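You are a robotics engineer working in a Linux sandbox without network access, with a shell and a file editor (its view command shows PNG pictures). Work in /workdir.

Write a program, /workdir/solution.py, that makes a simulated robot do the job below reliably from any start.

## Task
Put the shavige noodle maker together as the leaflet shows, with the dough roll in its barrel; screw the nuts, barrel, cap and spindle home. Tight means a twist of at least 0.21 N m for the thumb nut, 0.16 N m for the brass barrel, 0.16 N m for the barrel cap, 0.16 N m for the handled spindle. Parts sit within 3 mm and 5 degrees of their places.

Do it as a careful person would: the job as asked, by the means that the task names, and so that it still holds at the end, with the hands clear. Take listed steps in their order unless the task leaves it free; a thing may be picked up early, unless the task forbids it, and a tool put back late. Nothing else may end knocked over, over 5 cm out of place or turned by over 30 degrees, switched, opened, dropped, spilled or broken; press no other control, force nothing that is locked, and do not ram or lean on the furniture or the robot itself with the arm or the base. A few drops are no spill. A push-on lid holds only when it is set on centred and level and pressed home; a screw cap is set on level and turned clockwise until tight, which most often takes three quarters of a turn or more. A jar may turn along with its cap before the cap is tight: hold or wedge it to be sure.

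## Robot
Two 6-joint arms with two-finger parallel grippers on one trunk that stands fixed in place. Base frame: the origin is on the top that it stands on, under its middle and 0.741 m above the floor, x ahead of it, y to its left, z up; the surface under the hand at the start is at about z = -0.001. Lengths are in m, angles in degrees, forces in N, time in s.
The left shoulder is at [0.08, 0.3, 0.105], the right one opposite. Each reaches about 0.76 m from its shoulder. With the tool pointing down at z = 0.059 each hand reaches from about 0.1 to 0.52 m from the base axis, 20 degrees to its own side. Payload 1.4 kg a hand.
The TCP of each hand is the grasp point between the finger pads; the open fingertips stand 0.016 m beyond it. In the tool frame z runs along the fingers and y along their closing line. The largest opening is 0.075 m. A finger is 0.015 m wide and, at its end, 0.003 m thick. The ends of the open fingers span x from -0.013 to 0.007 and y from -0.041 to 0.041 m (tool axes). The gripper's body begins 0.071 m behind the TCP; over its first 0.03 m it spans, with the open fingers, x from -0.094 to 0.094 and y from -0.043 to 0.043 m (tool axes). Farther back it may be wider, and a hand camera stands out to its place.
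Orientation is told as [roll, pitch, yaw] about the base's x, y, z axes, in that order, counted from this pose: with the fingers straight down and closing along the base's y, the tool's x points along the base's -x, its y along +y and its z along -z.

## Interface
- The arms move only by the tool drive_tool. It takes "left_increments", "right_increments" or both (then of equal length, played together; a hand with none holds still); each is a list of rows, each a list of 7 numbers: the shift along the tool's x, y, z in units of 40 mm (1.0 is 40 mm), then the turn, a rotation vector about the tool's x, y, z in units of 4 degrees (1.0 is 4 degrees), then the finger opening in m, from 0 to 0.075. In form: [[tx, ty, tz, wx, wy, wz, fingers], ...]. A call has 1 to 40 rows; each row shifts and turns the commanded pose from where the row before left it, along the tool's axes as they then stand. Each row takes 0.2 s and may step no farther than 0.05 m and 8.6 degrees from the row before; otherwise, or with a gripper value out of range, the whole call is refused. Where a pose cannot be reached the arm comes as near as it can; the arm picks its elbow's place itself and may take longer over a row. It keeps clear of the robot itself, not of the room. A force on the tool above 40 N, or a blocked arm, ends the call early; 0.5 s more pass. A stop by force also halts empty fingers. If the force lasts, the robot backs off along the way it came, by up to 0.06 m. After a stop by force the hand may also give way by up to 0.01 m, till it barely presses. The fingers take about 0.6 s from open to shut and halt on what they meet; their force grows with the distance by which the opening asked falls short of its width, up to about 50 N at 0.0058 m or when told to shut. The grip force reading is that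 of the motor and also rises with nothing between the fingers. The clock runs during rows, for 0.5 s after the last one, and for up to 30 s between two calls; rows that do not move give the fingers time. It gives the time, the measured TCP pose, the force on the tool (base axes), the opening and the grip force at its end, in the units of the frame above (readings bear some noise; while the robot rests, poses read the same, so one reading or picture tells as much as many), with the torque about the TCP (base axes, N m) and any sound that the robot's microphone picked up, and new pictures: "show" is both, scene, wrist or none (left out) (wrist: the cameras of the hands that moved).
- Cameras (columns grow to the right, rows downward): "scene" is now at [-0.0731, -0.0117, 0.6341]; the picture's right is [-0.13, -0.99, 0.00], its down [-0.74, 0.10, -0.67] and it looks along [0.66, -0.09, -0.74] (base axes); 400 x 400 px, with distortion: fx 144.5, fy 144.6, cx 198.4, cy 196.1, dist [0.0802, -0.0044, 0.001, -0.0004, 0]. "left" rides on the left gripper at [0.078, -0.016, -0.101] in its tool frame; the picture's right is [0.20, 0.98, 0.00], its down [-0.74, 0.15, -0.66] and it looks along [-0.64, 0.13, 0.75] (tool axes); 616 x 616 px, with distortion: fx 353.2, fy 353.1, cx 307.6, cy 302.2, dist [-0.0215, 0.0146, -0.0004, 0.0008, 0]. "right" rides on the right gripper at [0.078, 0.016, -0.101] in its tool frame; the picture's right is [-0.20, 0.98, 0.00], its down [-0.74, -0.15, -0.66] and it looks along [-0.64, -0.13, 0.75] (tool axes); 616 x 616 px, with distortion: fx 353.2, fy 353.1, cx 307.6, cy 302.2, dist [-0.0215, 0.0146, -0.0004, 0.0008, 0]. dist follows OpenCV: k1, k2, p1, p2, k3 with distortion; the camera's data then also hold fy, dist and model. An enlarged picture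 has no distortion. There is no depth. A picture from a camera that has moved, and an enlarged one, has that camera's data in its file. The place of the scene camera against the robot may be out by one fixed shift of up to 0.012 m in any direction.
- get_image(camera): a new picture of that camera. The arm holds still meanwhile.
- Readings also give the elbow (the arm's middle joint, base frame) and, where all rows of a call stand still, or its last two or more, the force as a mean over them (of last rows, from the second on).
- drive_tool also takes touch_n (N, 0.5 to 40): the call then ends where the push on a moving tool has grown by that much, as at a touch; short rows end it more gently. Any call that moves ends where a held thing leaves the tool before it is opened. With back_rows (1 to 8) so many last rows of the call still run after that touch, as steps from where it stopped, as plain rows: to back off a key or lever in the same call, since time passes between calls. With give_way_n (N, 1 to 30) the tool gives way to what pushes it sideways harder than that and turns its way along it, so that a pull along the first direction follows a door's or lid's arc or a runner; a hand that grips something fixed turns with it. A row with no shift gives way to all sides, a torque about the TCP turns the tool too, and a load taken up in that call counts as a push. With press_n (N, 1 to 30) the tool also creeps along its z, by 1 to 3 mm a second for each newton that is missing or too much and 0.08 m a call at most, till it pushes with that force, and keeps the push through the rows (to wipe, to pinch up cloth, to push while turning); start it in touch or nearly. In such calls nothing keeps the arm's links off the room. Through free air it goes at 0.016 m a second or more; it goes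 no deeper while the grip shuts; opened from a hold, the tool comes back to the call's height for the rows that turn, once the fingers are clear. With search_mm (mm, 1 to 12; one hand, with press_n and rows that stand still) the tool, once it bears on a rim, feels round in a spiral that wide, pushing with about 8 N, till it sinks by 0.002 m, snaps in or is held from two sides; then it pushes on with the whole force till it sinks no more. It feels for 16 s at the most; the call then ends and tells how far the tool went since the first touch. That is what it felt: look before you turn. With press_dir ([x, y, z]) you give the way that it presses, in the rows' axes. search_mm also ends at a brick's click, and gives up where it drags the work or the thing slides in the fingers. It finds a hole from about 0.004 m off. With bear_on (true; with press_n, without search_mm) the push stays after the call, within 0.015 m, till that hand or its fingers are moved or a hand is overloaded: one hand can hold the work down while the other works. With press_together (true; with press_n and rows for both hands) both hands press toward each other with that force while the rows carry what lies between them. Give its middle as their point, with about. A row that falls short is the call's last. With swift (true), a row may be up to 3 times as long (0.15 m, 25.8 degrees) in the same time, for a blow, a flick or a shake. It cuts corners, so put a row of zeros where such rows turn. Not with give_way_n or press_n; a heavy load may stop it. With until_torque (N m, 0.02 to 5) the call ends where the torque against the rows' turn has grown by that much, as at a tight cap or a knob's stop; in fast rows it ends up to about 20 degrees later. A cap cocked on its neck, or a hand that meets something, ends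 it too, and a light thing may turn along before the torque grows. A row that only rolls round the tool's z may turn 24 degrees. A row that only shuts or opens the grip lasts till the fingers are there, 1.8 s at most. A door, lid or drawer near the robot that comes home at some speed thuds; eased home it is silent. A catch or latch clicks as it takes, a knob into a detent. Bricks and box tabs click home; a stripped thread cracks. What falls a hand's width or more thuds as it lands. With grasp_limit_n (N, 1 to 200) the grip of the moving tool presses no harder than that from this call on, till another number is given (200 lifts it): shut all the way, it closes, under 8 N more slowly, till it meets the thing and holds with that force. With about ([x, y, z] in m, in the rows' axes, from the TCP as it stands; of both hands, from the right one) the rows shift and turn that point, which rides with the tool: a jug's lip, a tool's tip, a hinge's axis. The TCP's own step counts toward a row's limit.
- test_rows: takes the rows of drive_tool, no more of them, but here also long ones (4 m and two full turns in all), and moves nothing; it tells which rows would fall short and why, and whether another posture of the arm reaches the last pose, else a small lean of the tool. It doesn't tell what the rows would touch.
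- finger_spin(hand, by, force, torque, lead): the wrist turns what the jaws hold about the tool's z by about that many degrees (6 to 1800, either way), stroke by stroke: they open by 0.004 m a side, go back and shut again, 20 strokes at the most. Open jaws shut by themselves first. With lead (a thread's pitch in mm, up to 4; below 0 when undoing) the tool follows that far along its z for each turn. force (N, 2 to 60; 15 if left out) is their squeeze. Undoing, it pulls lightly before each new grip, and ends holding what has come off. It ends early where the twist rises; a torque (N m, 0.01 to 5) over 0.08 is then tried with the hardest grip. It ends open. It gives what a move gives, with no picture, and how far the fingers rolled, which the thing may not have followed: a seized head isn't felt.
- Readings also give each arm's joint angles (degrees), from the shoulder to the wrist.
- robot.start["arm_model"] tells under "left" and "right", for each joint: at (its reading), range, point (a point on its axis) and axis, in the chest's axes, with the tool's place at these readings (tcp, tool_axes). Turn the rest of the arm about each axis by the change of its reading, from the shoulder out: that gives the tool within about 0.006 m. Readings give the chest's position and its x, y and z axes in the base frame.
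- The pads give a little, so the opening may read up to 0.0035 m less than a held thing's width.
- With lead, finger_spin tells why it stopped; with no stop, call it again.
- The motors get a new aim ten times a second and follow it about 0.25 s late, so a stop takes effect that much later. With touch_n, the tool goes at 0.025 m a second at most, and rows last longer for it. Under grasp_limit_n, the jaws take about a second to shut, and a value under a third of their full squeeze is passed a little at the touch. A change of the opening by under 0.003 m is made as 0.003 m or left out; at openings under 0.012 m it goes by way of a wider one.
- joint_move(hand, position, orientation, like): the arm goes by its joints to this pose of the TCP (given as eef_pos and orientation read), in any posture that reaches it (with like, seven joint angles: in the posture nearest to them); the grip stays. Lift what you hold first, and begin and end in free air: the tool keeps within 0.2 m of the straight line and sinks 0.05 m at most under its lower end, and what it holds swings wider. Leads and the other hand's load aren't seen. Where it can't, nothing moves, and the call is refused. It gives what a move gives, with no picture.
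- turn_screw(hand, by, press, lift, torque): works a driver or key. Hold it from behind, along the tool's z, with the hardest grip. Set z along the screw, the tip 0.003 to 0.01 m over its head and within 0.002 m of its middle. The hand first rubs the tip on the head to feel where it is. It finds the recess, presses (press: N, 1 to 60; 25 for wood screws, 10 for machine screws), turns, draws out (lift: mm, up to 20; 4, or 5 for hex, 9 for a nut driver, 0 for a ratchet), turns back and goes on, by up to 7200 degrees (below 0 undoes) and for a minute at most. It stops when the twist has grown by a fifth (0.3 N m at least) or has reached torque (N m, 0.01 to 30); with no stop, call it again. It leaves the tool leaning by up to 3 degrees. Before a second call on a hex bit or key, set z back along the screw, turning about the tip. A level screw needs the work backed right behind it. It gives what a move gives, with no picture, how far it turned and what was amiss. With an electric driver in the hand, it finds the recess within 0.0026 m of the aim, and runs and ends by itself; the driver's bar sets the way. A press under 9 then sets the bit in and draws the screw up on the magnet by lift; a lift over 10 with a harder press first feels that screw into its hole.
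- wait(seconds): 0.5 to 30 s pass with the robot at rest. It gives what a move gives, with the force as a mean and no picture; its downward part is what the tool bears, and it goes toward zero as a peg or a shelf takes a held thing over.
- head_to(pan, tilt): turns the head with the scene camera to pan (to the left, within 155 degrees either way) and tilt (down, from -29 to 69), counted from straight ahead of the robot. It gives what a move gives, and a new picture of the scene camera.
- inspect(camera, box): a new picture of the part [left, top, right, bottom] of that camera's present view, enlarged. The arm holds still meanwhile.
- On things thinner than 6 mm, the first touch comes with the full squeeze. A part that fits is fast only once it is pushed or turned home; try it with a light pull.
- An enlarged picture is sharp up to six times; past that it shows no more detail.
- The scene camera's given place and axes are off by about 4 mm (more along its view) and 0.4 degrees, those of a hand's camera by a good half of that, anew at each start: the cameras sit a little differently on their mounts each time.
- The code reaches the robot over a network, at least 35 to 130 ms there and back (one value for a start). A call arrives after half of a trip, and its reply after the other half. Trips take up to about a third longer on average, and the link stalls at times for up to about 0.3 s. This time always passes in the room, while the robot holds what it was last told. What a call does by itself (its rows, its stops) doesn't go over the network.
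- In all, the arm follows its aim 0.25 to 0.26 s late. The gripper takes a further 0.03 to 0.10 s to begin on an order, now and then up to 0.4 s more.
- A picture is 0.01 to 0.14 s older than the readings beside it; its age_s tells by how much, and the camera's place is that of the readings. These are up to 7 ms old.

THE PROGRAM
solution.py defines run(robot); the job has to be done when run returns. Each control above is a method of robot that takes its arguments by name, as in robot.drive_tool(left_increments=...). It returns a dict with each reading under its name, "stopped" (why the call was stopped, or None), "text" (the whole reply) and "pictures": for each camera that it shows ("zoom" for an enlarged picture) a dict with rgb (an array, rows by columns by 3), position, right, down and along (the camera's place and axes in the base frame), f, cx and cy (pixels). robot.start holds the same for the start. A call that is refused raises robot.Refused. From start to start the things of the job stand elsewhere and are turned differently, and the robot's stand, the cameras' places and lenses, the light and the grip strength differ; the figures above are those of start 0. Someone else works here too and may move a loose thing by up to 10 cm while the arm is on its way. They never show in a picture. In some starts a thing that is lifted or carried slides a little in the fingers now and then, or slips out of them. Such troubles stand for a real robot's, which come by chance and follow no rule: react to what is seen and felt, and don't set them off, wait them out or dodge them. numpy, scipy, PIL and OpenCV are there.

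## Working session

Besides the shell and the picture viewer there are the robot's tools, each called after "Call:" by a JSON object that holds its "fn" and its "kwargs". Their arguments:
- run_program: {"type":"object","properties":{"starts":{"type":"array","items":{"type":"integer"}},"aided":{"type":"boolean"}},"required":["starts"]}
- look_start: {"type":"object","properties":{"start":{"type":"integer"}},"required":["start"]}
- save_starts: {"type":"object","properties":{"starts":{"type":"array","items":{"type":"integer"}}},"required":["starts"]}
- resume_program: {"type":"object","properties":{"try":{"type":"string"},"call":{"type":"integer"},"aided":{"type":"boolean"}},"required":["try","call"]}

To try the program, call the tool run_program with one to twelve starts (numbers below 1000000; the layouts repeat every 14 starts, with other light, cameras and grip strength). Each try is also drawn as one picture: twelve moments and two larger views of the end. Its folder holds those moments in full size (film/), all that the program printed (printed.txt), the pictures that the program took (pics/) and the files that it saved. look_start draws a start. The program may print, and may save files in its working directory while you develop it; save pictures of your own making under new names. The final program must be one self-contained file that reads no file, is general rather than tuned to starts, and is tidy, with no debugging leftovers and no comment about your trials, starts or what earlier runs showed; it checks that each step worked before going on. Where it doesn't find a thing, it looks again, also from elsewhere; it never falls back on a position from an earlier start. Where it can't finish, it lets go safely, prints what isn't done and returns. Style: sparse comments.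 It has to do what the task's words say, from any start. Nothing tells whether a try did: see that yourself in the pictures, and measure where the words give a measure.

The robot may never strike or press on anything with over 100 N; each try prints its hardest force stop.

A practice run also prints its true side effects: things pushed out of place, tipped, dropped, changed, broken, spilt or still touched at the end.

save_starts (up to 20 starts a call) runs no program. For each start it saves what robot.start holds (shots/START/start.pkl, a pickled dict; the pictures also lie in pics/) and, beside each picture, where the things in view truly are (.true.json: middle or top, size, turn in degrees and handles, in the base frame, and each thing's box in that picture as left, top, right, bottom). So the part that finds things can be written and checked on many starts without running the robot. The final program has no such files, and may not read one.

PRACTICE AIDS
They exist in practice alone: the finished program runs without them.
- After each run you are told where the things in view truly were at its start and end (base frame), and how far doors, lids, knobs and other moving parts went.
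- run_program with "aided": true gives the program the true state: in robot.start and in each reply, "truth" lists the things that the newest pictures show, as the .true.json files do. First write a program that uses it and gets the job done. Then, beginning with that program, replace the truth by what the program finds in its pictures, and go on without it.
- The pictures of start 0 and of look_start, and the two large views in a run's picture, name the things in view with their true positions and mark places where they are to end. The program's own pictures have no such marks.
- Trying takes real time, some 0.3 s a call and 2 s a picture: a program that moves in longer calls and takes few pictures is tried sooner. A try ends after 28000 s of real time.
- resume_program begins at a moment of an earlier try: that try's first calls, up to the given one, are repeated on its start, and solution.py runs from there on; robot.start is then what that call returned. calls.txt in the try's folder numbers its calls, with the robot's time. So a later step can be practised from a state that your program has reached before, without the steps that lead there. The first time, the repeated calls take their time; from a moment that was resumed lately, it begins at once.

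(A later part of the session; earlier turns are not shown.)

```bash
cd /workdir && cat dev/a_geom.py dev/e_chain.py dev/f_body.py dev/g_arm.py
```

```text
import copy

import cv2
import numpy as np
from scipy import ndimage
from scipy.optimize import least_squares, linear_sum_assignment
from scipy.spatial import ConvexHull
from scipy.spatial.transform import Rotation

MM = 0.001
DEG = np.pi / 180
TWIST = np.array([MM, MM, MM, DEG, DEG, DEG])
X, Y, Z = np.eye(3)
DOWN = np.diag([-1.0, 1.0, -1.0])
norm = np.linalg.norm


class Trouble(Exception):
    """A step did not work out."""


class Blocked(Trouble):
    """A move was not begun, for want of a way."""


def unit(v):
    return v / np.maximum(norm(v, axis=-1, keepdims=True), 1e-12)


def rot(vector):
    return Rotation.from_rotvec(np.reshape(vector, (-1, 3))).as_matrix().reshape(np.shape(vector) + (3,))


def rotvec(matrix):
    return Rotation.from_matrix(matrix).as_rotvec()


def frame(p=(0, 0, 0), R=np.eye(3)):
    p, R = np.asarray(p, float), np.asarray(R, float)
    T = np.zeros(np.broadcast_shapes(p.shape[:-1], R.shape[:-2]) + (4, 4))
    T[..., :3, :3], T[..., :3, 3], T[..., 3, 3] = R, p, 1
    return T


def inv(T):
    return np.linalg.inv(T)


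def apply(T, points):
    return np.asarray(points) @ T[:3, :3].T + T[:3, 3]


def shifted(T, by):
    return frame(by) @ T


def nudged(T, twist):
    """T shifted and turned about its own origin, both along the outer axes."""
    return frame(T[:3, 3] + twist[:3], rot(twist[3:]) @ T[:3, :3])


def gap(T, U):
    """The twist that takes T to U."""
    return np.r_[U[:3, 3] - T[:3, 3], rotvec(U[:3, :3] @ T[:3, :3].T)]


def turned(T, point, vector):
    return frame(point, rot(vector)) @ frame(-np.asarray(point)) @ T


def swing(a, b):
    """The shortest rotation vector from direction a to direction b."""
    axis = np.cross(a, b)
    return unit(axis) * np.arctan2(norm(axis), np.dot(a, b))


def heading(v):
    return np.arctan2(v[1], v[0])


def wrap(angle, period=2 * np.pi):
    return (angle + period / 2) % period - period / 2


def grip_axes(yaw, lean):
    """Tool axes with a level closing line and the fingers leaning towards the heading yaw."""
    return rot(np.multiply.outer(yaw, Z)) @ rot(np.multiply.outer(-lean, Y)) @ DOWN
from d_vision import *


class Chain:
    """Kinematics of one arm: a yaw joint, three parallel pitch joints, a side tilt and a roll."""

    NEUTRAL = np.array([0, 0, 90, 0, 90, 0]) * DEG
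    USED = [0, 1, 3, 4, 5, 6]
    FLEX = np.array([0, 1.7, 1.0, 4.6, 13, 0]) * DEG

    def __init__(self, model, chest):
        self.stand = np.eye(4)
        self.points = np.array(model["point"])[self.USED] + chest
        self.axes = unit(np.array(model["axis"])[self.USED])
        self.limits = np.array(model["range"])[self.USED] * DEG
        self.zero = np.array(model["at"])[self.USED] * DEG
        self.home = frame(np.add(model["tcp"], chest), rot(rotvec(np.array(model["tool_axes"]).T)))
        links = self.links(self.NEUTRAL)
        self.points = np.array([apply(L, p) for L, p in zip(links, self.points)])
        self.axes = np.round([L[:3, :3] @ a for L, a in zip(links, self.axes)])
        self.home = links[-1] @ self.home
        self.zero = self.NEUTRAL
        self.wrist = np.array([self.points[4, 0], self.points[0, 1], self.points[5, 2]])

    def links(self, q):
        T, links = self.stand, []
        for j, (point, axis) in enumerate(zip(self.points, self.axes)):
            R = rot(np.multiply.outer(q[..., j] - self.zero[j], axis))
            T = T @ frame(point - R @ point, R)
            links.append(T)
        return np.stack(links, -3)

    def forward(self, q):
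        return self.links(q)[..., -1, :, :] @ self.home

    def inverse(self, T):
        """Joint angles for tool poses, elbow up; nan where out of reach."""
        G = inv(self.stand) @ T @ inv(self.home)
        R = G[..., :3, :3]
        w = R @ self.wrist + G[..., :3, 3] - self.points[0]
        yaw = np.arctan2(w[..., 1], w[..., 0])
        R = rot(np.multiply.outer(-yaw, Z)) @ R
        pitch = np.arctan2(-R[..., 2, 0], R[..., 0, 0])
        side = np.arcsin(np.clip(R[..., 1, 0], -1, 1))
        roll = np.arctan2(-R[..., 1, 2], R[..., 1, 1])
        foot, upper, fore, hand = np.diff(np.vstack([self.points[:4], self.wrist]) @ [1, 0, -1j])
        span = np.hypot(w[..., 0], w[..., 1]) - 1j * w[..., 2] - foot - hand * np.exp(1j * pitch)
        cos = (abs(span) ** 2 - abs(upper) ** 2 - abs(fore) ** 2) / (2 * abs(upper * fore))
        elbow = np.arccos(np.clip(cos, -1, 1)) - np.angle(fore / upper)
        shoulder = np.angle(span / (upper + fore * np.exp(1j * elbow)))
        q = np.stack([yaw, shoulder, elbow, wrap(pitch - shoulder - elbow), side, roll], -1)
        return np.where((abs(cos) < 1)[..., None], q * self.axes.sum(1) + self.zero, np.nan)

    def raised(self, q, height):
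        """The posture with the tool that much higher, by shoulder and elbow alone."""
        goal, steps = self.forward(q)[:3, 3] + height * Z, np.eye(6)[1:3]
        for _ in range(4):
            here, *there = self.forward(np.vstack([q, q + 1e-6 * steps]))[:, :3, 3]
            effect = (there - here) / 1e-6
            q = q + np.linalg.solve(effect @ effect.T + 1e-3 * np.eye(2), effect @ (goal - here)) @ steps
        return q

    def droop(self, q):
        """How far the hand's weight bends each joint beyond its reading."""
        links = self.links(q)[..., :3, :]
        points = np.einsum("...jab,jb->...ja", links[..., :3], self.points) + links[..., 3]
        axes = np.einsum("...jab,jb->...ja", links[..., :3], self.axes)
        return self.FLEX * (np.cross(Z, points[..., 5:, :] - points) * axes).sum(-1)

    def margin(self, q):
        """How far the nearest joint is from the end of its range."""
        return np.nan_to_num(np.minimum(q - self.limits[:, 0], self.limits[:, 1] - q), nan=-1.0).min(-1)
from e_chain import *


def finger(side):
    tip = [(5.8, 0, 16), (5.8, 2.5, 16), (-4.7, 0, 16), (-4.7, 2.5, 16)]
    knee = [(5.9, 0, -10.7), (5.9, 7.5, -10.7), (-17.6, 0, 1.2), (-17.6, 6, 1.2)]
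    root = [(12, 5.7, -52), (6.1, 24.6, -52), (-77, 5.7, -52), (-77, 19.7, -52)]
    pieces = [(tip + knee, [(0, 1), (0, 2), (1, 5), (2, 6)]), (knee + root, [(2, 6)]),
              (box((-91, 12), (5, 33), (-68, -52)), [])]
    return [Block(np.multiply(corners, (1, side, 1)), lines=lines) for corners, lines in pieces]


def beads(a, b, radius, count):
    return np.c_[np.linspace(a, b, count), np.full(count, radius)]


def dots(solids, steps):
    return np.vstack([np.insert(s.skin(step * MM), 3, step * MM / 6, 1) for s, step in zip(solids, steps)])


OPEN = 0.075
TIP = 0.012 * Z
FINGERS = {side: finger(side) for side in (-1, 1)}
PALM = [Block(box((-91, 9), (-46, 46), (-80, -60))), Block(box((-100, -12), (-32, 32), (-190, -80)))]
FINGER_DOTS = {side: dots(FINGERS[side], (6, 11, 16)) for side in FINGERS}
PALM_DOTS = dots(PALM[:1], (16,))
POLE = np.vstack([beads((0, 0, 0.02), (0, 0, 0.08), 0.062, 3), beads((0, 0, 0.1), (-0.02, 0, 0.6), 0.04, 14)])


def gripper(tool, width):
    return [(FINGERS[side], tool @ frame(Y * side * width / 2)) for side in FINGERS] + [(PALM, tool)]


def carried(poses, balls):
    """Balls (x, y, z, radius) as they lie for each of the poses."""
    centres = balls[:, :3] @ np.swapaxes(poses[..., :3, :3], -1, -2) + poses[..., None, :3, 3]
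    return np.concatenate([centres, np.broadcast_to(balls[:, 3:], centres.shape[:-1] + (1,))], -1)


def apart(a, b):
    """The least distance between two sets of balls."""
    p, q = a[..., :3], np.swapaxes(b[..., :3], -1, -2)
    squares = (p ** 2).sum(-1, keepdims=True) + (q ** 2).sum(-2, keepdims=True) - 2 * p @ q
    return (np.sqrt(np.maximum(squares, 0)) - a[..., 3:] - b[..., None, :, 3]).min((-1, -2))


class Hull:
    """The room that one arm takes up, as balls."""

    def __init__(self, chain, camera):
        self.chain = chain
        foot, shoulder, elbow, wrist, side, roll = chain.points
        self.links = [np.vstack([beads(foot * (1, 1, 0.2), foot, 0.042, 3), beads(shoulder, shoulder, 0.052, 1)]),
                      beads(shoulder, elbow, 0.04, 9),
                      np.vstack([beads(elbow, elbow + 0.06 * Z, 0.046, 3), beads(elbow + 0.06 * Z, wrist, 0.036, 9)]),
                      beads(wrist + 0.03 * X, side + 0.03 * Z, 0.043, 3),
                      beads(chain.wrist, roll + 0.03 * X, 0.036, 3)]
        self.lens = np.vstack([beads(camera + (0.01, 0, -0.011), camera, 0.021, 1),
                               beads(camera, (-0.02, 0, -0.115), 0.009, 7),
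                               beads((-0.086, 0, -0.09), (-0.086, 0, -0.105), 0.022, 2)])

    def hand(self, width):
        fingers = [FINGER_DOTS[side] + (0, side * width / 2, 0, 0) for side in FINGERS]
        return np.vstack(fingers + [PALM_DOTS, self.lens])

    def balls(self, q, hand):
        """The balls of each link and, last, those of the hand."""
        links = self.chain.links(q)
        poses = [links[..., k, :, :] for k in range(5)] + [links[..., 5, :, :] @ self.chain.home]
        return [carried(pose, balls) for pose, balls in zip(poses, self.links + [hand])]
from f_body import *


def camera_pose(picture):
    return frame(picture["position"], rot(rotvec(np.array([picture[k] for k in ("right", "down", "along")]).T)))


def line(start, end, count=6):
    return np.array([nudged(start, s * gap(start, end)) for s in np.linspace(0, 1, count + 1)[1:]])


class Arm:
    """One arm. Angles and poses are true ones: the readings plus the offsets that the cameras found."""

    FRICTION = np.array([0.24, 0.55, 0.45, 0.55, 0.45, 0.36]) * DEG
    PLAY = np.array([0.14, 0.035, 0.025, 0.035, 0.03, 0.05]) * DEG
    JITTER = 0.18 * DEG

    def __init__(self, robot, side):
        start = robot.start
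        self.robot, self.side, self.lens = robot, side, start["pictures"][side]
        self.chain = Chain(start["arm_model"][side], start["chest position"])
        self.offsets, self.links, self.load, self.ready = np.zeros(6), None, None, True
        self.read(start)
        self.mount = self.given_mount = inv(self.chain.forward(self.motors)) @ camera_pose(self.lens)
        self.hull = Hull(self.chain, self.mount[:3, 3])
        self.opening, self.gape, self.aim, self.adrift = min(self.width, OPEN), 0.0, self.motors, True
        self.friction, self.bias = self.FRICTION, np.zeros(6)

    @property
    def q(self):
        return self.links + self.offsets + self.sag

    @property
    def tool(self):
        return self.chain.forward(self.q)

    def within(self, q):
        return np.clip(q, *(self.chain.limits + np.array([2, -2]) * DEG).T + self.offsets)

    def note(self, reading):
        coarse, fine = np.array(self.angles)[Chain.USED] * DEG, self.chain.inverse(self.chain.stand @ reading)
        self.motors = fine if (abs(fine - coarse) < DEG).all() else coarse
        self.links = np.clip(self.motors if self.links is None else self.links,
                             self.motors - self.PLAY, self.motors + self.PLAY)
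        self.sag = self.chain.droop(self.links)

    def read(self, reply):
        axes = Rotation.from_euler("xyz", reply[self.side + "_orientation"], degrees=True).as_matrix() @ DOWN
        self.width, self.angles = reply[self.side + "_width"], reply[self.side + "_joint angles"]
        self.note(frame(reply[self.side + "_eef_pos"], axes))
        self.force = np.array(reply[self.side + "_contact_force"])
        self.torque = np.array(reply[self.side + "_ft_torque"])

    def regain_aim(self):
        """A stop, or the other arm's joint move, shifts the commanded pose; a joint move on the spot sets it anew."""
        pose = inv(self.chain.stand) @ self.chain.forward(self.motors)
        angles = Rotation.from_matrix(pose[:3, :3] @ DOWN).as_euler("xyz", degrees=True)
        try:
            reply = self.robot.joint_move(hand=self.side, position=pose[:3, 3].tolist(), orientation=angles.tolist(),
                                          like=list(self.angles))
        except self.robot.Refused:
            return
        self.aim, self.adrift = self.motors, bool(reply["stopped"])
        self.read(reply)

    def send(self, aims, **options):
        """Command these motor angles, one for each row; tells whether a rise in torque ended the move."""
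        poses = self.chain.forward(np.vstack([self.aim, aims]))
        steps = inv(poses[:-1]) @ poses[1:]
        rows = np.c_[steps[:, :3, 3] / 0.04, rotvec(steps[:, :3, :3]) / (4 * DEG), np.full(len(aims), self.opening)]
        for first in range(0, len(rows), 40):
            reply = self.robot.drive_tool(**{self.side + "_increments": rows[first:first + 40].tolist()}, **options)
            self.read(reply)
            if reply["stopped"]:
                self.aim, self.adrift = self.motors, True
                if "torque grew" in reply["stopped"]:
                    return True
                if "left the tool" in reply["stopped"]:
                    self.unload()
                raise Trouble(reply["stopped"])
            self.adrift |= "out of reach" in reply["text"]
            if "would meet" in reply["text"]:
                self.aim = self.motors
                raise Trouble("the %s arm comes too near the robot" % self.side)
        self.aim = aims[-1]
        return False

    def follow(self, path, pace=1.0, free=True, **options):
        """Go through the joint angles of path, leading each joint by its friction."""
        path = np.vstack([self.q, path])
        if self.chain.margin(path[1:] - self.offsets).min() < 0:
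            raise Trouble("a pose is out of reach")
        dense = np.vstack([path[:1]] + [np.linspace(a, b, 9)[1:] for a, b in zip(path, path[1:])])
        poses = self.chain.forward(dense)
        steps = inv(poses[:-1]) @ poses[1:]
        effort = np.maximum(norm(steps[:, :3, 3], axis=1) / 0.036, norm(rotvec(steps[:, :3, :3]), axis=1) / (7 * DEG))
        done = np.r_[0, np.cumsum(effort + 1e-9)] / pace
        count = int(done[-1] + 0.8 * min(done[-1], 1.25)) + 1
        shares = np.minimum(1, 0.5 + np.minimum(np.arange(count), np.arange(count)[::-1]))
        marks = np.r_[0, np.cumsum(shares)] / shares.sum() * done[-1]
        way = np.array([np.interp(marks, done, column) for column in dense.T]).T
        way -= self.offsets + self.chain.droop(way)
        lead, aims = np.zeros(6), []
        for before, after in zip(way, way[1:]):
            lead = np.clip(lead + (after - before) / (0.25 * DEG), -1, 1)
            aim = after + self.bias + lead * (self.friction + self.PLAY)
            aims += self.rows_to(aims[-1] if aims else self.aim, aim, 3 if "swift" in options else 1)
        stopped = self.send(aims, **options)
        if free and abs(self.aim - self.motors).max() > 6 * DEG:
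            self.aim, self.adrift = self.motors, True
            raise Trouble("the %s arm did not get where it was sent" % self.side)
        if free and pace < 0.6:
            self.learn(lead)
        return stopped

    def rows_to(self, start, end, stride=1):
        twist = gap(self.chain.forward(start), self.chain.forward(end)) / stride
        return list(np.linspace(start, end, int(max(norm(twist[:3]) / 0.048, norm(twist[3:]) / (8.4 * DEG))) + 2)[1:])

    def learn(self, lead):
        """Keep track of how far friction and a load hold the joints off their command."""
        surprise = (abs(lead) == 1) * (self.aim - self.motors - self.bias - lead * self.friction)
        self.friction = np.clip(self.friction + 0.08 * lead * surprise, 0.5 * self.FRICTION, 1.6 * self.FRICTION)
        if self.load:
            self.bias = self.bias + 0.3 * surprise

    def straight(self, pose, pace=1.0, free=True, **options):
        return self.follow(self.chain.inverse(line(self.tool, pose)), pace, free, **options)

    def nudge(self, pose, twist, tolerance, free=True):
        """Move a pose that rides with the tool by a small twist, with as few joints as that takes."""
        ride = inv(self.tool) @ pose
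        effect = np.array([gap(pose, T @ ride) for T in self.chain.forward(self.q + 1e-6 * np.eye(6))]).T
        effect, wanted = effect / 1e-6 / tolerance[:, None], twist / tolerance
        used = effect * (np.arange(1, 64)[:, None, None] >> np.arange(6) & 1)
        squares = np.swapaxes(used, 1, 2) @ used
        moves = np.linalg.solve(squares + np.eye(6) / (10 * DEG) ** 2, (wanted @ used)[..., None])
        cost = (((used @ moves)[..., 0] - wanted) ** 2).sum(1) + np.einsum("nii", squares) * (0.6 * self.JITTER) ** 2
        move = moves[cost.argmin(), :, 0]
        way = np.sign(move)
        strain = np.clip(way * (self.aim - self.motors - self.bias), 0.85 * self.friction,
                         (5 if free else 1.6) * self.friction)
        slack = way * self.PLAY - abs(way) * (self.motors - self.links)
        self.send(self.rows_to(self.aim, self.motors + self.bias + move + slack + way * strain))
        if free:
            self.learn(way)

    def open(self, width):
        self.opening, self.gape = min(width, OPEN), 0.0
        self.send([self.aim])

    def shut(self, force):
        self.opening, self.gape = 0.0, max(self.opening, self.gape)
        self.send([self.aim], grasp_limit_n=force)

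    def unload(self):
        part, self.load, self.bias = self.load, None, np.zeros(6)
        if part:
            part.pose, part.solids = self.tool @ part.grip, SHAPES[part.kind]
```

```bash
cd /workdir && cat dev/l_plan.py dev/m_hands.py
```

```text
from k_survey import *

# Where a part can be held: how far the fingertips reach from its top and from its bottom, its width there,
# and how far beyond the TCP its axis lies (mm).
HANDLE = (25, 37, 16.6, 11.5)
BANDS = {"cup": [(17, 13, 62, 8)], "leg": [(30, 30, 24, 8)], "collar": [(10.5, 19, 49, 8)],
         "nut": [(4, 13.5, 27, 8), (4, 13.5, 27, 12.5)], "sieve": [(6, 9, 41, 8)],
         "barrel": [(30, 45, 49, 8), (3, 12, 58.6, 8)], "dough": [(23, 13, 38, 8)],
         "piston": [(15.5, 25, 14, 8), (3, 14, 41, 8)], "cap": [(6, 20, 58.6, 8)],
         "spindle": [(58, 72, 20, 8), (33, 47, 12, 11.5), (16, 32, 12, 11.5), HANDLE]}
PAD = np.array([-1, 0, 8]) * MM
GAP = 0.014


def spins(step, end=360):
    return frame(R=rot(np.outer(np.arange(0, end, step) * DEG, Z)))


def grasp(band, yaw, lean):
    """Tool poses in the frame of a part."""
    axes, pad = grip_axes(*np.broadcast_arrays(yaw, lean)), np.r_[PAD[:2], band[3] * MM]
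    tips = axes[..., 2, :] @ (FINGERS[1][0].corners[:4] - pad).T
    height = np.where(axes[..., 2, 2] < 0.01, band[0] * MM - tips.min(-1), band[1] * MM - tips.max(-1))
    return frame(np.multiply.outer(height, Z) - axes @ pad, axes)


class Holds:
    """All the ways to hold one kind of part, with a cost for how little of it the pads touch."""

    def __init__(self, kind, hull):
        def depth(points):
            return -np.min([solid.distance(points) for solid in SHAPES[kind]], 0)

        axis, rows = np.outer(np.arange(0.25, 80, 0.5) * MM, (0, 0, 1, 0)), []
        for band in BANDS[kind]:
            width, mount = band[2] * MM, ACROSS if band is HANDLE else np.eye(4)
            yaw, lean = np.mgrid[0:360 if band is HANDLE else PERIODS.get(kind, 1):15, -180:180:7.5].reshape(2, -1)
            tools, core = mount @ grasp(band, yaw * DEG, lean * DEG), carried(mount, axis)
            touch = ((FINGERS[1][0].distance(carried(inv(tools), core)[..., :3] + Y * MM) < 0)
                     & (depth(core[:, :3] + tools[:, None, :3, 1] * (width / 2 - 0.8 * MM)) > 0)).sum(1) / 2
            balls = carried(tools, hull.hand(width + 4 * MM))
            good = (touch > 1) & ((depth(balls[..., :3]) + balls[..., 3]).max(1) < 0)
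            rows.append((tools[good], np.full(good.sum(), width), 25 / touch[good] ** 2 + 3 * (band != BANDS[kind][0])))
        self.tools, self.widths, self.costs = map(np.concatenate, zip(*rows))


class Station:
    """Poses of a part that are as good as each other, and what each hold costs each arm there."""

    def __init__(self, poses, costs):
        self.poses, self.costs, self.best = poses, costs, costs.min(1)

    def pose(self, side, hold):
        return self.poses[self.costs[side, :, hold].argmin()]


class Planner(Survey):
    """Choosing hands and holds, with stops on the table where a single hold will not do."""

    STOP = 10.0

    def __init__(self, robot):
        super().__init__(robot)
        self.holds, self.shunned = {kind: Holds(kind, self.arms[0].hull) for kind in BANDS}, []

    def awkwardness(self, arm, tools, width, lift, skip):
        """The cost of reaching each tool pose and rising from it; infinite where that cannot be done."""
        cost, hand = np.full(tools.shape[:-2], np.inf), arm.hull.hand(min(width + GAP, OPEN))
        rind = hand[ConvexHull(hand[:, :3]).vertices]
        able = (tools[..., 2, :3] @ rind[:, :3].T - rind[:, 3]).min(-1) + tools[..., 2, 3] > self.table - 0.003
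        if not (arm.ready and able.any()):
            return cost
        tools = tools[able]
        out = (tools[:, :3, 3] - arm.chain.points[0]) * (1, 1, 0)
        q = arm.chain.inverse(np.array([tools, shifted(tools, Z * lift), shifted(tools, 0.03 * out)]))
        margin = arm.chain.margin(q - arm.offsets) / DEG
        margin = np.where(margin[2] > 0, margin[:2].min(0), -1)
        room = np.where(margin > 3, self.FAR, -1.0)
        for level in q[:2]:
            room[room > 0] = np.minimum(room[room > 0], self.clearance(arm, level[room > 0], hand, skip, True))
        total = (16 * np.exp(-abs(room) / 0.002) + 10 * np.exp((3 - margin) / 3.5) + (norm(out, axis=1) / 0.5) ** 4
                 + 6 * (1 + tools[:, 2, 2]) + (tools[:, 2, 1] / 0.2) ** 2
                 + ((q[0, :, 4] / DEG - 90) / 45) ** 2 + (q[0, :, 5] / DEG / 110) ** 2)
        for tool in self.shunned:
            total += 5 * (abs((tools - tool)[:, :3] / (0.35, 0.35, 0.35, 0.03)).max((1, 2)) < 1)
        cost[able] = np.where(room > 0, total, np.inf)
        return cost

    def station(self, kind, poses, lift=0.03, skip=()):
        holds = self.holds[kind]
        costs = np.zeros((2, len(poses), len(holds.tools)))
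        for side, arm in enumerate(self.arms):
            for width in np.unique(holds.widths):
                alike = holds.widths == width
                costs[side][:, alike] = self.awkwardness(arm, poses[:, None] @ holds.tools[alike], width, lift, skip)
        return Station(poses, costs)

    def rest(self, part, pose):
        return self.station(part.kind, pose @ spins(PERIODS.get(part.kind, 10)), skip=[part])

    def free_spots(self, part):
        """A roomy place on the table for each arm and one for both, not far from the part."""
        spots = np.array(box(np.arange(0.14, 0.55, 0.015), np.arange(-0.7, 0.7, 0.015), [self.table]))
        spots = spots[self.plan.at(self.plan.valid, spots)]
        room = self.room(np.insert(spots + 0.01 * Z, 3, 0.075, 1)[:, None], [part])
        off = np.array([(norm(spots - arm.chain.points[0], axis=1) - 0.38) ** 2 for arm in self.arms])
        worth = room - 0.04 * norm(spots - part.centre, axis=1) - 2.5 * np.vstack([off, off.max(0)])
        return spots[np.unique(np.where(room > part.reach - 0.065, worth, worth - 1).argmax(1))]

    def stops(self, part, tilts):
        """Stations on the table at which a part can be left and taken anew."""
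        poses = [resting(part.kind, tilt, yaw) for tilt in tilts for yaw in headings(part.kind, tilt, 20)]
        return [self.rest(part, shifted(pose, spot - apply(pose, part.middle) * (1, 1, 0)))
                for spot in self.free_spots(part) for pose in poses]

    def next_move(self, part, start, goal):
        """The arm's number, the hold and the station for the first stage of the cheapest way to the goal."""
        costs, stations = self.holds[part.kind].costs, [goal]
        firm = [0] * (part.kind != "spindle") + [t for t in TILTS[part.kind] if abs(t - 90) < 9]
        for tilts, enough in (([], self.STOP + 3 + (costs + goal.best).min()), (firm, np.inf), ([100], np.inf)):
            stations += self.stops(part, tilts) if tilts else []
            table = np.array([station.best for station in stations])
            onward = np.r_[0, np.full(len(stations) - 1, np.inf)]
            for _ in range(4):
                arrival = table + onward[:, None, None]
                onward = np.r_[0, self.STOP + (table[1:] + costs + arrival.min(0)).min((1, 2), initial=np.inf)]
            total = start.best + costs + arrival
            if total.min() < enough:
                index, side, hold = np.unravel_index(total.argmin(), total.shape)
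                self.log("move", part.kind, "stop" if index else "goal", side, "lean", np.arctan2(-self.holds[part.kind].tools[hold][2, 0], -self.holds[part.kind].tools[hold][2, 2]) / DEG, self.holds[part.kind].widths[hold] / MM, "cost", start.best[side, hold], costs[hold], table[index, side, hold], onward[index])
                return side, hold, stations[index]
        part.sure = False
        raise Trouble("no hand can bring the %s to its place" % part.kind)
from l_plan import *

SQUEEZE = {"cup": 15, "leg": 25, "collar": 40, "nut": 25, "sieve": 20, "barrel": 40, "dough": 3.5, "piston": 20,
           "cap": 40, "spindle": 40}
WITNESSED = ("spindle",)


def tilt(pose):
    return norm(swing(pose[:3, 2], Z))


def grips(arm, part, width):
    return width - (9 if part.kind == "dough" else 5) * MM < arm.width < width + 3 * MM


class Hands(Planner):
    """Picking parts up, setting them down and fitting them, guided by the hands' cameras."""

    def check(self, arm, part, shift):
        """Measure a part anew; tells whether it is still there."""
        view = self.look(arm, around([part], (3 * shift + 4) * MM))
        turn = 4 * (part.kind in PERIODS or abs(part.pose[2, 2]) < 0.9)
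        guesses = [turned(part.pose, part.centre, Z * yaw * DEG) for yaw in {0, -1.5 * turn, 1.5 * turn}]
        fit = self.match(part, view, spread((shift, shift, 2), (2, 2, turn)), guesses, thorough=True)
        self.debug("check", view, [part], fit)
        part.sure = fit.score > LEAST.get(part.kind, 0.5)
        if part.sure:
            part.pose = fit.pose
        return part.sure

    def pick(self, arm, part, number):
        hold, width = self.holds[part.kind].tools[number], self.holds[part.kind].widths[number]
        self.make_way(arm)
        arm.opening = min(width + GAP, OPEN)
        self.shunned.append(part.pose @ hold)
        self.travel(arm, self.escape(arm, part.pose @ hold)[-1])
        if not self.check(arm, part, 6):
            raise Trouble("the %s is not where it was" % part.kind)
        if self.clearance(arm, arm.chain.inverse(part.pose @ hold)[None], self.hand(arm), [part]) < -MM:
            raise Trouble("no room to take the %s that way" % part.kind)
        self.close_in(arm, part.pose @ hold)
        self.check(arm, part, 2)
        for _ in range(4):
            miss = gap(arm.tool, part.pose @ hold)
            self.log("miss", miss / TWIST)
            if norm(miss[:3] / (1.5, 1.5, 1)) < MM:
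                break
            arm.nudge(arm.tool, miss, (0.9, 0.9, 0.6, 1.5, 1.5, 1.5) * TWIST)
        miss, part.sure = gap(arm.tool, part.pose @ hold)[:3] @ arm.tool[:3, :3], False
        if norm(miss) > 5 * MM:
            raise Trouble("the fingers do not get around the %s" % part.kind)
        arm.shut(SQUEEZE[part.kind])
        self.log("shut", arm.width / MM)
        if not grips(arm, part, width):
            raise Trouble("the fingers did not close on the %s" % part.kind)
        arm.load, part.hold, part.width, part.source, part.witness = part, number, width, part.pose, None
        part.anchor = part.grip = shifted(inv(hold), miss * (1, 0, 1))
        if part.kind == "dough":
            part.solids = [Group(part.solids, frame(R=np.eye(3) - 0.105 * np.outer(hold[:3, 1], hold[:3, 1])))]
        self.withdraw(arm)

    def release(self, arm):
        width = arm.load.width
        arm.unload()
        arm.open(width + GAP)
        self.withdraw(arm)

    def track_load(self, arm, view, search):
        """Measure how the held part sits: the pads keep it centred, but it may shift and swivel between them."""
        part, pad, closing = arm.load, apply(arm.tool, PAD), arm.tool[:3, 1]
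        part.pose, anchor = arm.tool @ part.grip, arm.tool @ part.anchor
        axis = arm.tool[:3, 2] if part.kind == "spindle" else anchor[:3, 2]
        effect = np.kron(np.eye(2), np.array([np.cross(closing, axis), closing, axis]).T)
        effect[:3, 3:] = np.cross(effect[:3, :3].T, anchor[:3, 3] - pad).T
        swivels = 4 if part.kind == "spindle" else 0.8, 4, 3 * (part.kind in PERIODS)
        # The size of the squashed dough does not tell its distance.
        prior = effect @ spread((2.5 * (part.kind != "dough"), 0.5, 2.5), swivels) @ effect.T
        fit = self.match(part, view, prior, [part.pose] * search, anchor)
        if fit.score < 0.55:
            guesses = [turned(anchor, pad, closing * swivel * DEG) @ frame(R=rot(Z * spin * DEG))
                       for swivel in range(-18, 19, 6) for spin in (range(-12, 13, 4) if part.kind in PERIODS else [0])]
            fit = max(fit, self.match(part, view, 1.5 * prior, guesses), key=lambda f: f.score)
        self.debug("held", view, [part], fit)
        if fit.score < 0.3 or not grips(arm, part, part.width):
            raise Trouble("the %s does not show in the hand" % part.kind)
        part.pose, part.grip = fit.pose, inv(arm.tool) @ fit.pose

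    def level(self):
        return frame(np.r_[self.base.pose[:2, 3], self.table], rot(Z * heading(self.base.pose[:3, 0])))

    def track_work(self, guide, view, shift):
        """Measure where the work stands, by one of its parts."""
        anchor = self.level() @ inv(self.base.pose) @ guide.pose
        fit = self.match(guide, view, spread((shift, shift, 1.3), (0.3, 0.3, 0.5)), [anchor] * (shift > 1), anchor)
        self.debug("target", view, [guide], fit)
        if fit.seen < 0.04:
            return
        self.base.sure = fit.score > 0.35
        if not self.base.sure:
            raise Trouble("the %s is not where it was" % guide.kind)
        self.shift(self.built, fit.pose @ inv(guide.pose) @ self.base.pose)

    def call_witness(self, arm):
        """Bring the other hand's camera to where it sees the held part from the side."""
        other, points = self.other(arm), apply(arm.tool @ arm.load.grip, arm.load.skin[::4])
        middle = points.mean(0)
        choices = self.viewpoints(other, middle, 0.3, 0.55, 0.15, 1000, (30, 110))
        if other.ready and len(choices):
            eyes = (other.chain.forward(choices) @ other.mount)[:, :3, 3]
            across = abs(np.cross(unit(eyes - middle), self.camera(arm)[:3, 3] - middle)[:, 2])
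            shown = [1 - hidden(gripper(arm.tool, arm.width), eye, points).mean() for eye in eyes]
            self.travel(other, choices[(across * shown).argmax()])
            arm.regain_aim()
            arm.load.witness, other.adrift = other, True

    def cross_check(self, arm, guide):
        """Let the witness measure what the holding hand sees poorly: how far from it the held part is, and leans."""
        part = arm.load
        view = self.look(part.witness, around([part, guide], 0.012)).behind(gripper(arm.tool, arm.width))
        fit = self.match(guide, view, spread(3, 0.3), [guide.pose])
        self.debug("side", view, [guide], fit)
        if fit.score > 0.45 and fit.seen > 0.1:
            view.pose = guide.pose @ inv(fit.pose) @ view.pose
            axes = np.kron(np.eye(2), rot(Z * heading(part.centre - self.camera(arm)[:3, 3])))
            guesses = [turned(part.pose, part.centre, axes[:3, 1] * lean * DEG) for lean in range(-6, 7, 3)]
            prior = axes @ spread((3, 0, 1.5), (0, 3, 3 * (part.kind == "spindle"))) @ axes.T
            fit = self.match(part, view, prior, guesses)
            self.debug("cross", view, [part], fit)
            if fit.score > 0.45 and fit.seen > 0.3:
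                part.pose, part.grip = fit.pose, inv(arm.tool) @ fit.pose

    def compare(self, arm, guide, shift):
        """Measure the held part and the one it is to meet in one picture."""
        arm.load.pose = arm.tool @ arm.load.grip
        view = self.look(arm, around([arm.load, guide], (3 * shift + 3) * MM))
        self.track_load(arm, view, shift > 1)
        self.track_work(guide, view, shift)
        if arm.load.witness:
            self.cross_check(arm, guide)

    def miss(self, arm, goal):
        part = arm.load
        part.pose = arm.tool @ part.grip
        miss = gap(part.pose, goal)
        if part.kind != "collar":
            miss[3:] = swing(part.pose[:3, 2], goal[:3, 2])
        return miss

    def bring(self, arm, goal, pace, free):
        twist = self.miss(arm, goal)
        arm.straight(nudged(arm.load.pose, twist) @ inv(arm.load.grip), pace, free)

    def align(self, arm, guide, place):
        """Bring the held part to a place given in the frame of the guide."""
        tolerance = (0.45, 0.45, 1.5, 1.2, 1.2, 0.45 if arm.load.kind == "collar" else 20) * TWIST
        for attempt in range(14):
            self.compare(arm, guide, 1)
            miss = self.miss(arm, guide.pose @ place)
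            self.log("align", miss / TWIST)
            if norm(miss / tolerance) < 1.6 + 0.1 * attempt:
                return
            arm.nudge(arm.load.pose, miss, tolerance)
        raise Trouble("the %s will not line up" % arm.load.kind)

    def enter(self, arm, guide, place, depth):
        """Dip the held part below a place at the mouth; tells whether it went in."""
        for attempt in range(3):
            miss = self.miss(arm, guide.pose @ place) * (1, 1, 1, 0, 0, 0)
            miss[2] -= depth
            arm.nudge(arm.load.pose, miss, (0.4, 0.4, 1, 2.5, 2.5, 2) * TWIST, False)
            self.compare(arm, guide, 1)
            miss = self.miss(arm, guide.pose @ place)
            self.log("enter", miss / TWIST, arm.force)
            if miss[2] > 0.5 * depth and norm(miss[:2]) < 3 * MM:
                return True
        return False

    def insert(self, arm, guide, seat, mouth, let_go):
        """Lower the held part through the mouth and let go of it, at these heights over its seat."""
        part, seat = arm.load, inv(guide.pose) @ seat

        def over(height):
            return guide.pose @ shifted(seat, Z * height)

        self.shunned.append(over(let_go + 3 * MM) @ inv(part.grip))
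        self.travel(arm, self.escape(arm, over(mouth + 0.008) @ inv(part.grip), 1)[-1])
        if part.kind in WITNESSED:
            self.call_witness(arm)
        self.compare(arm, guide, 3)
        self.close_in(arm, over(mouth + 0.004) @ inv(part.grip), 1)
        for attempt in range(4):
            self.align(arm, guide, shifted(seat, Z * (mouth + 0.003)))
            if self.enter(arm, guide, shifted(seat, Z * mouth), min(mouth - let_go + MM, 0.005)):
                self.bring(arm, over(let_go - (4 if part.kind == "piston" else 1) * MM), 0.3, False)
                miss = self.miss(arm, over(let_go))
                self.log("lowered", miss / TWIST, arm.force)
                if max(norm(miss[:2]), -miss[2]) < 5 * MM:
                    break
            self.bring(arm, over(mouth + 0.007), 0.3, False)
            if attempt and not part.witness:
                self.call_witness(arm)
            self.compare(arm, guide, 2)
        else:
            raise Trouble("the %s does not go in" % part.kind)
        for _ in range(3 * (part.kind == "dough")):
            miss = self.miss(arm, over(let_go))
            if norm(miss[:2]) > MM:
                arm.nudge(part.pose, miss, (0.5, 0.5, 2, 1.2, 1.2, 20) * TWIST)
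        if part.kind == "spindle":
            twists = frame(R=rot(np.outer(np.arange(1, 7) * -5 * DEG, Z)))
            tools = nudged(part.pose, self.miss(arm, over(let_go - 2 * MM))) @ twists @ inv(part.grip)
            arm.follow(arm.chain.inverse(tools), 0.5, False)
        self.release(arm)
        self.make_way(arm)

    def set_down(self, arm, pose):
        """Put the held part on the table, making up for its swivel in the fingers as far as there is room."""
        part = arm.load
        self.make_way(arm)
        self.shunned.append(pose @ inv(part.anchor))
        self.travel(arm, self.escape(arm, pose @ inv(part.anchor), 4)[-1])
        part.pose = arm.tool @ part.grip
        self.track_load(arm, self.look(arm, around([part], 0.012)), True)
        poses = line(pose @ inv(part.anchor) @ part.grip, pose, 6)[::-1]
        poses[:, 2, 3] = self.table - (poses[:, 2, :3] @ part.skin.T).min(1)
        q = arm.chain.inverse(poses @ inv(part.grip))
        best = poses[np.minimum(self.clearance(arm, q, arm.hull.hand(arm.width), [part]), MM).argmax()]
        self.close_in(arm, best @ inv(part.grip), 3)
        miss = gap(arm.tool @ part.grip, shifted(best, -1.5 * MM * Z))
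        self.log("set down", miss / TWIST)
        if miss[2] < -MM:
            arm.nudge(arm.tool @ part.grip, miss * (0, 0, 1, 0, 0, 0), TWIST, False)
        self.release(arm)
        part.pose = pose
        self.check(arm, part, 6)
```

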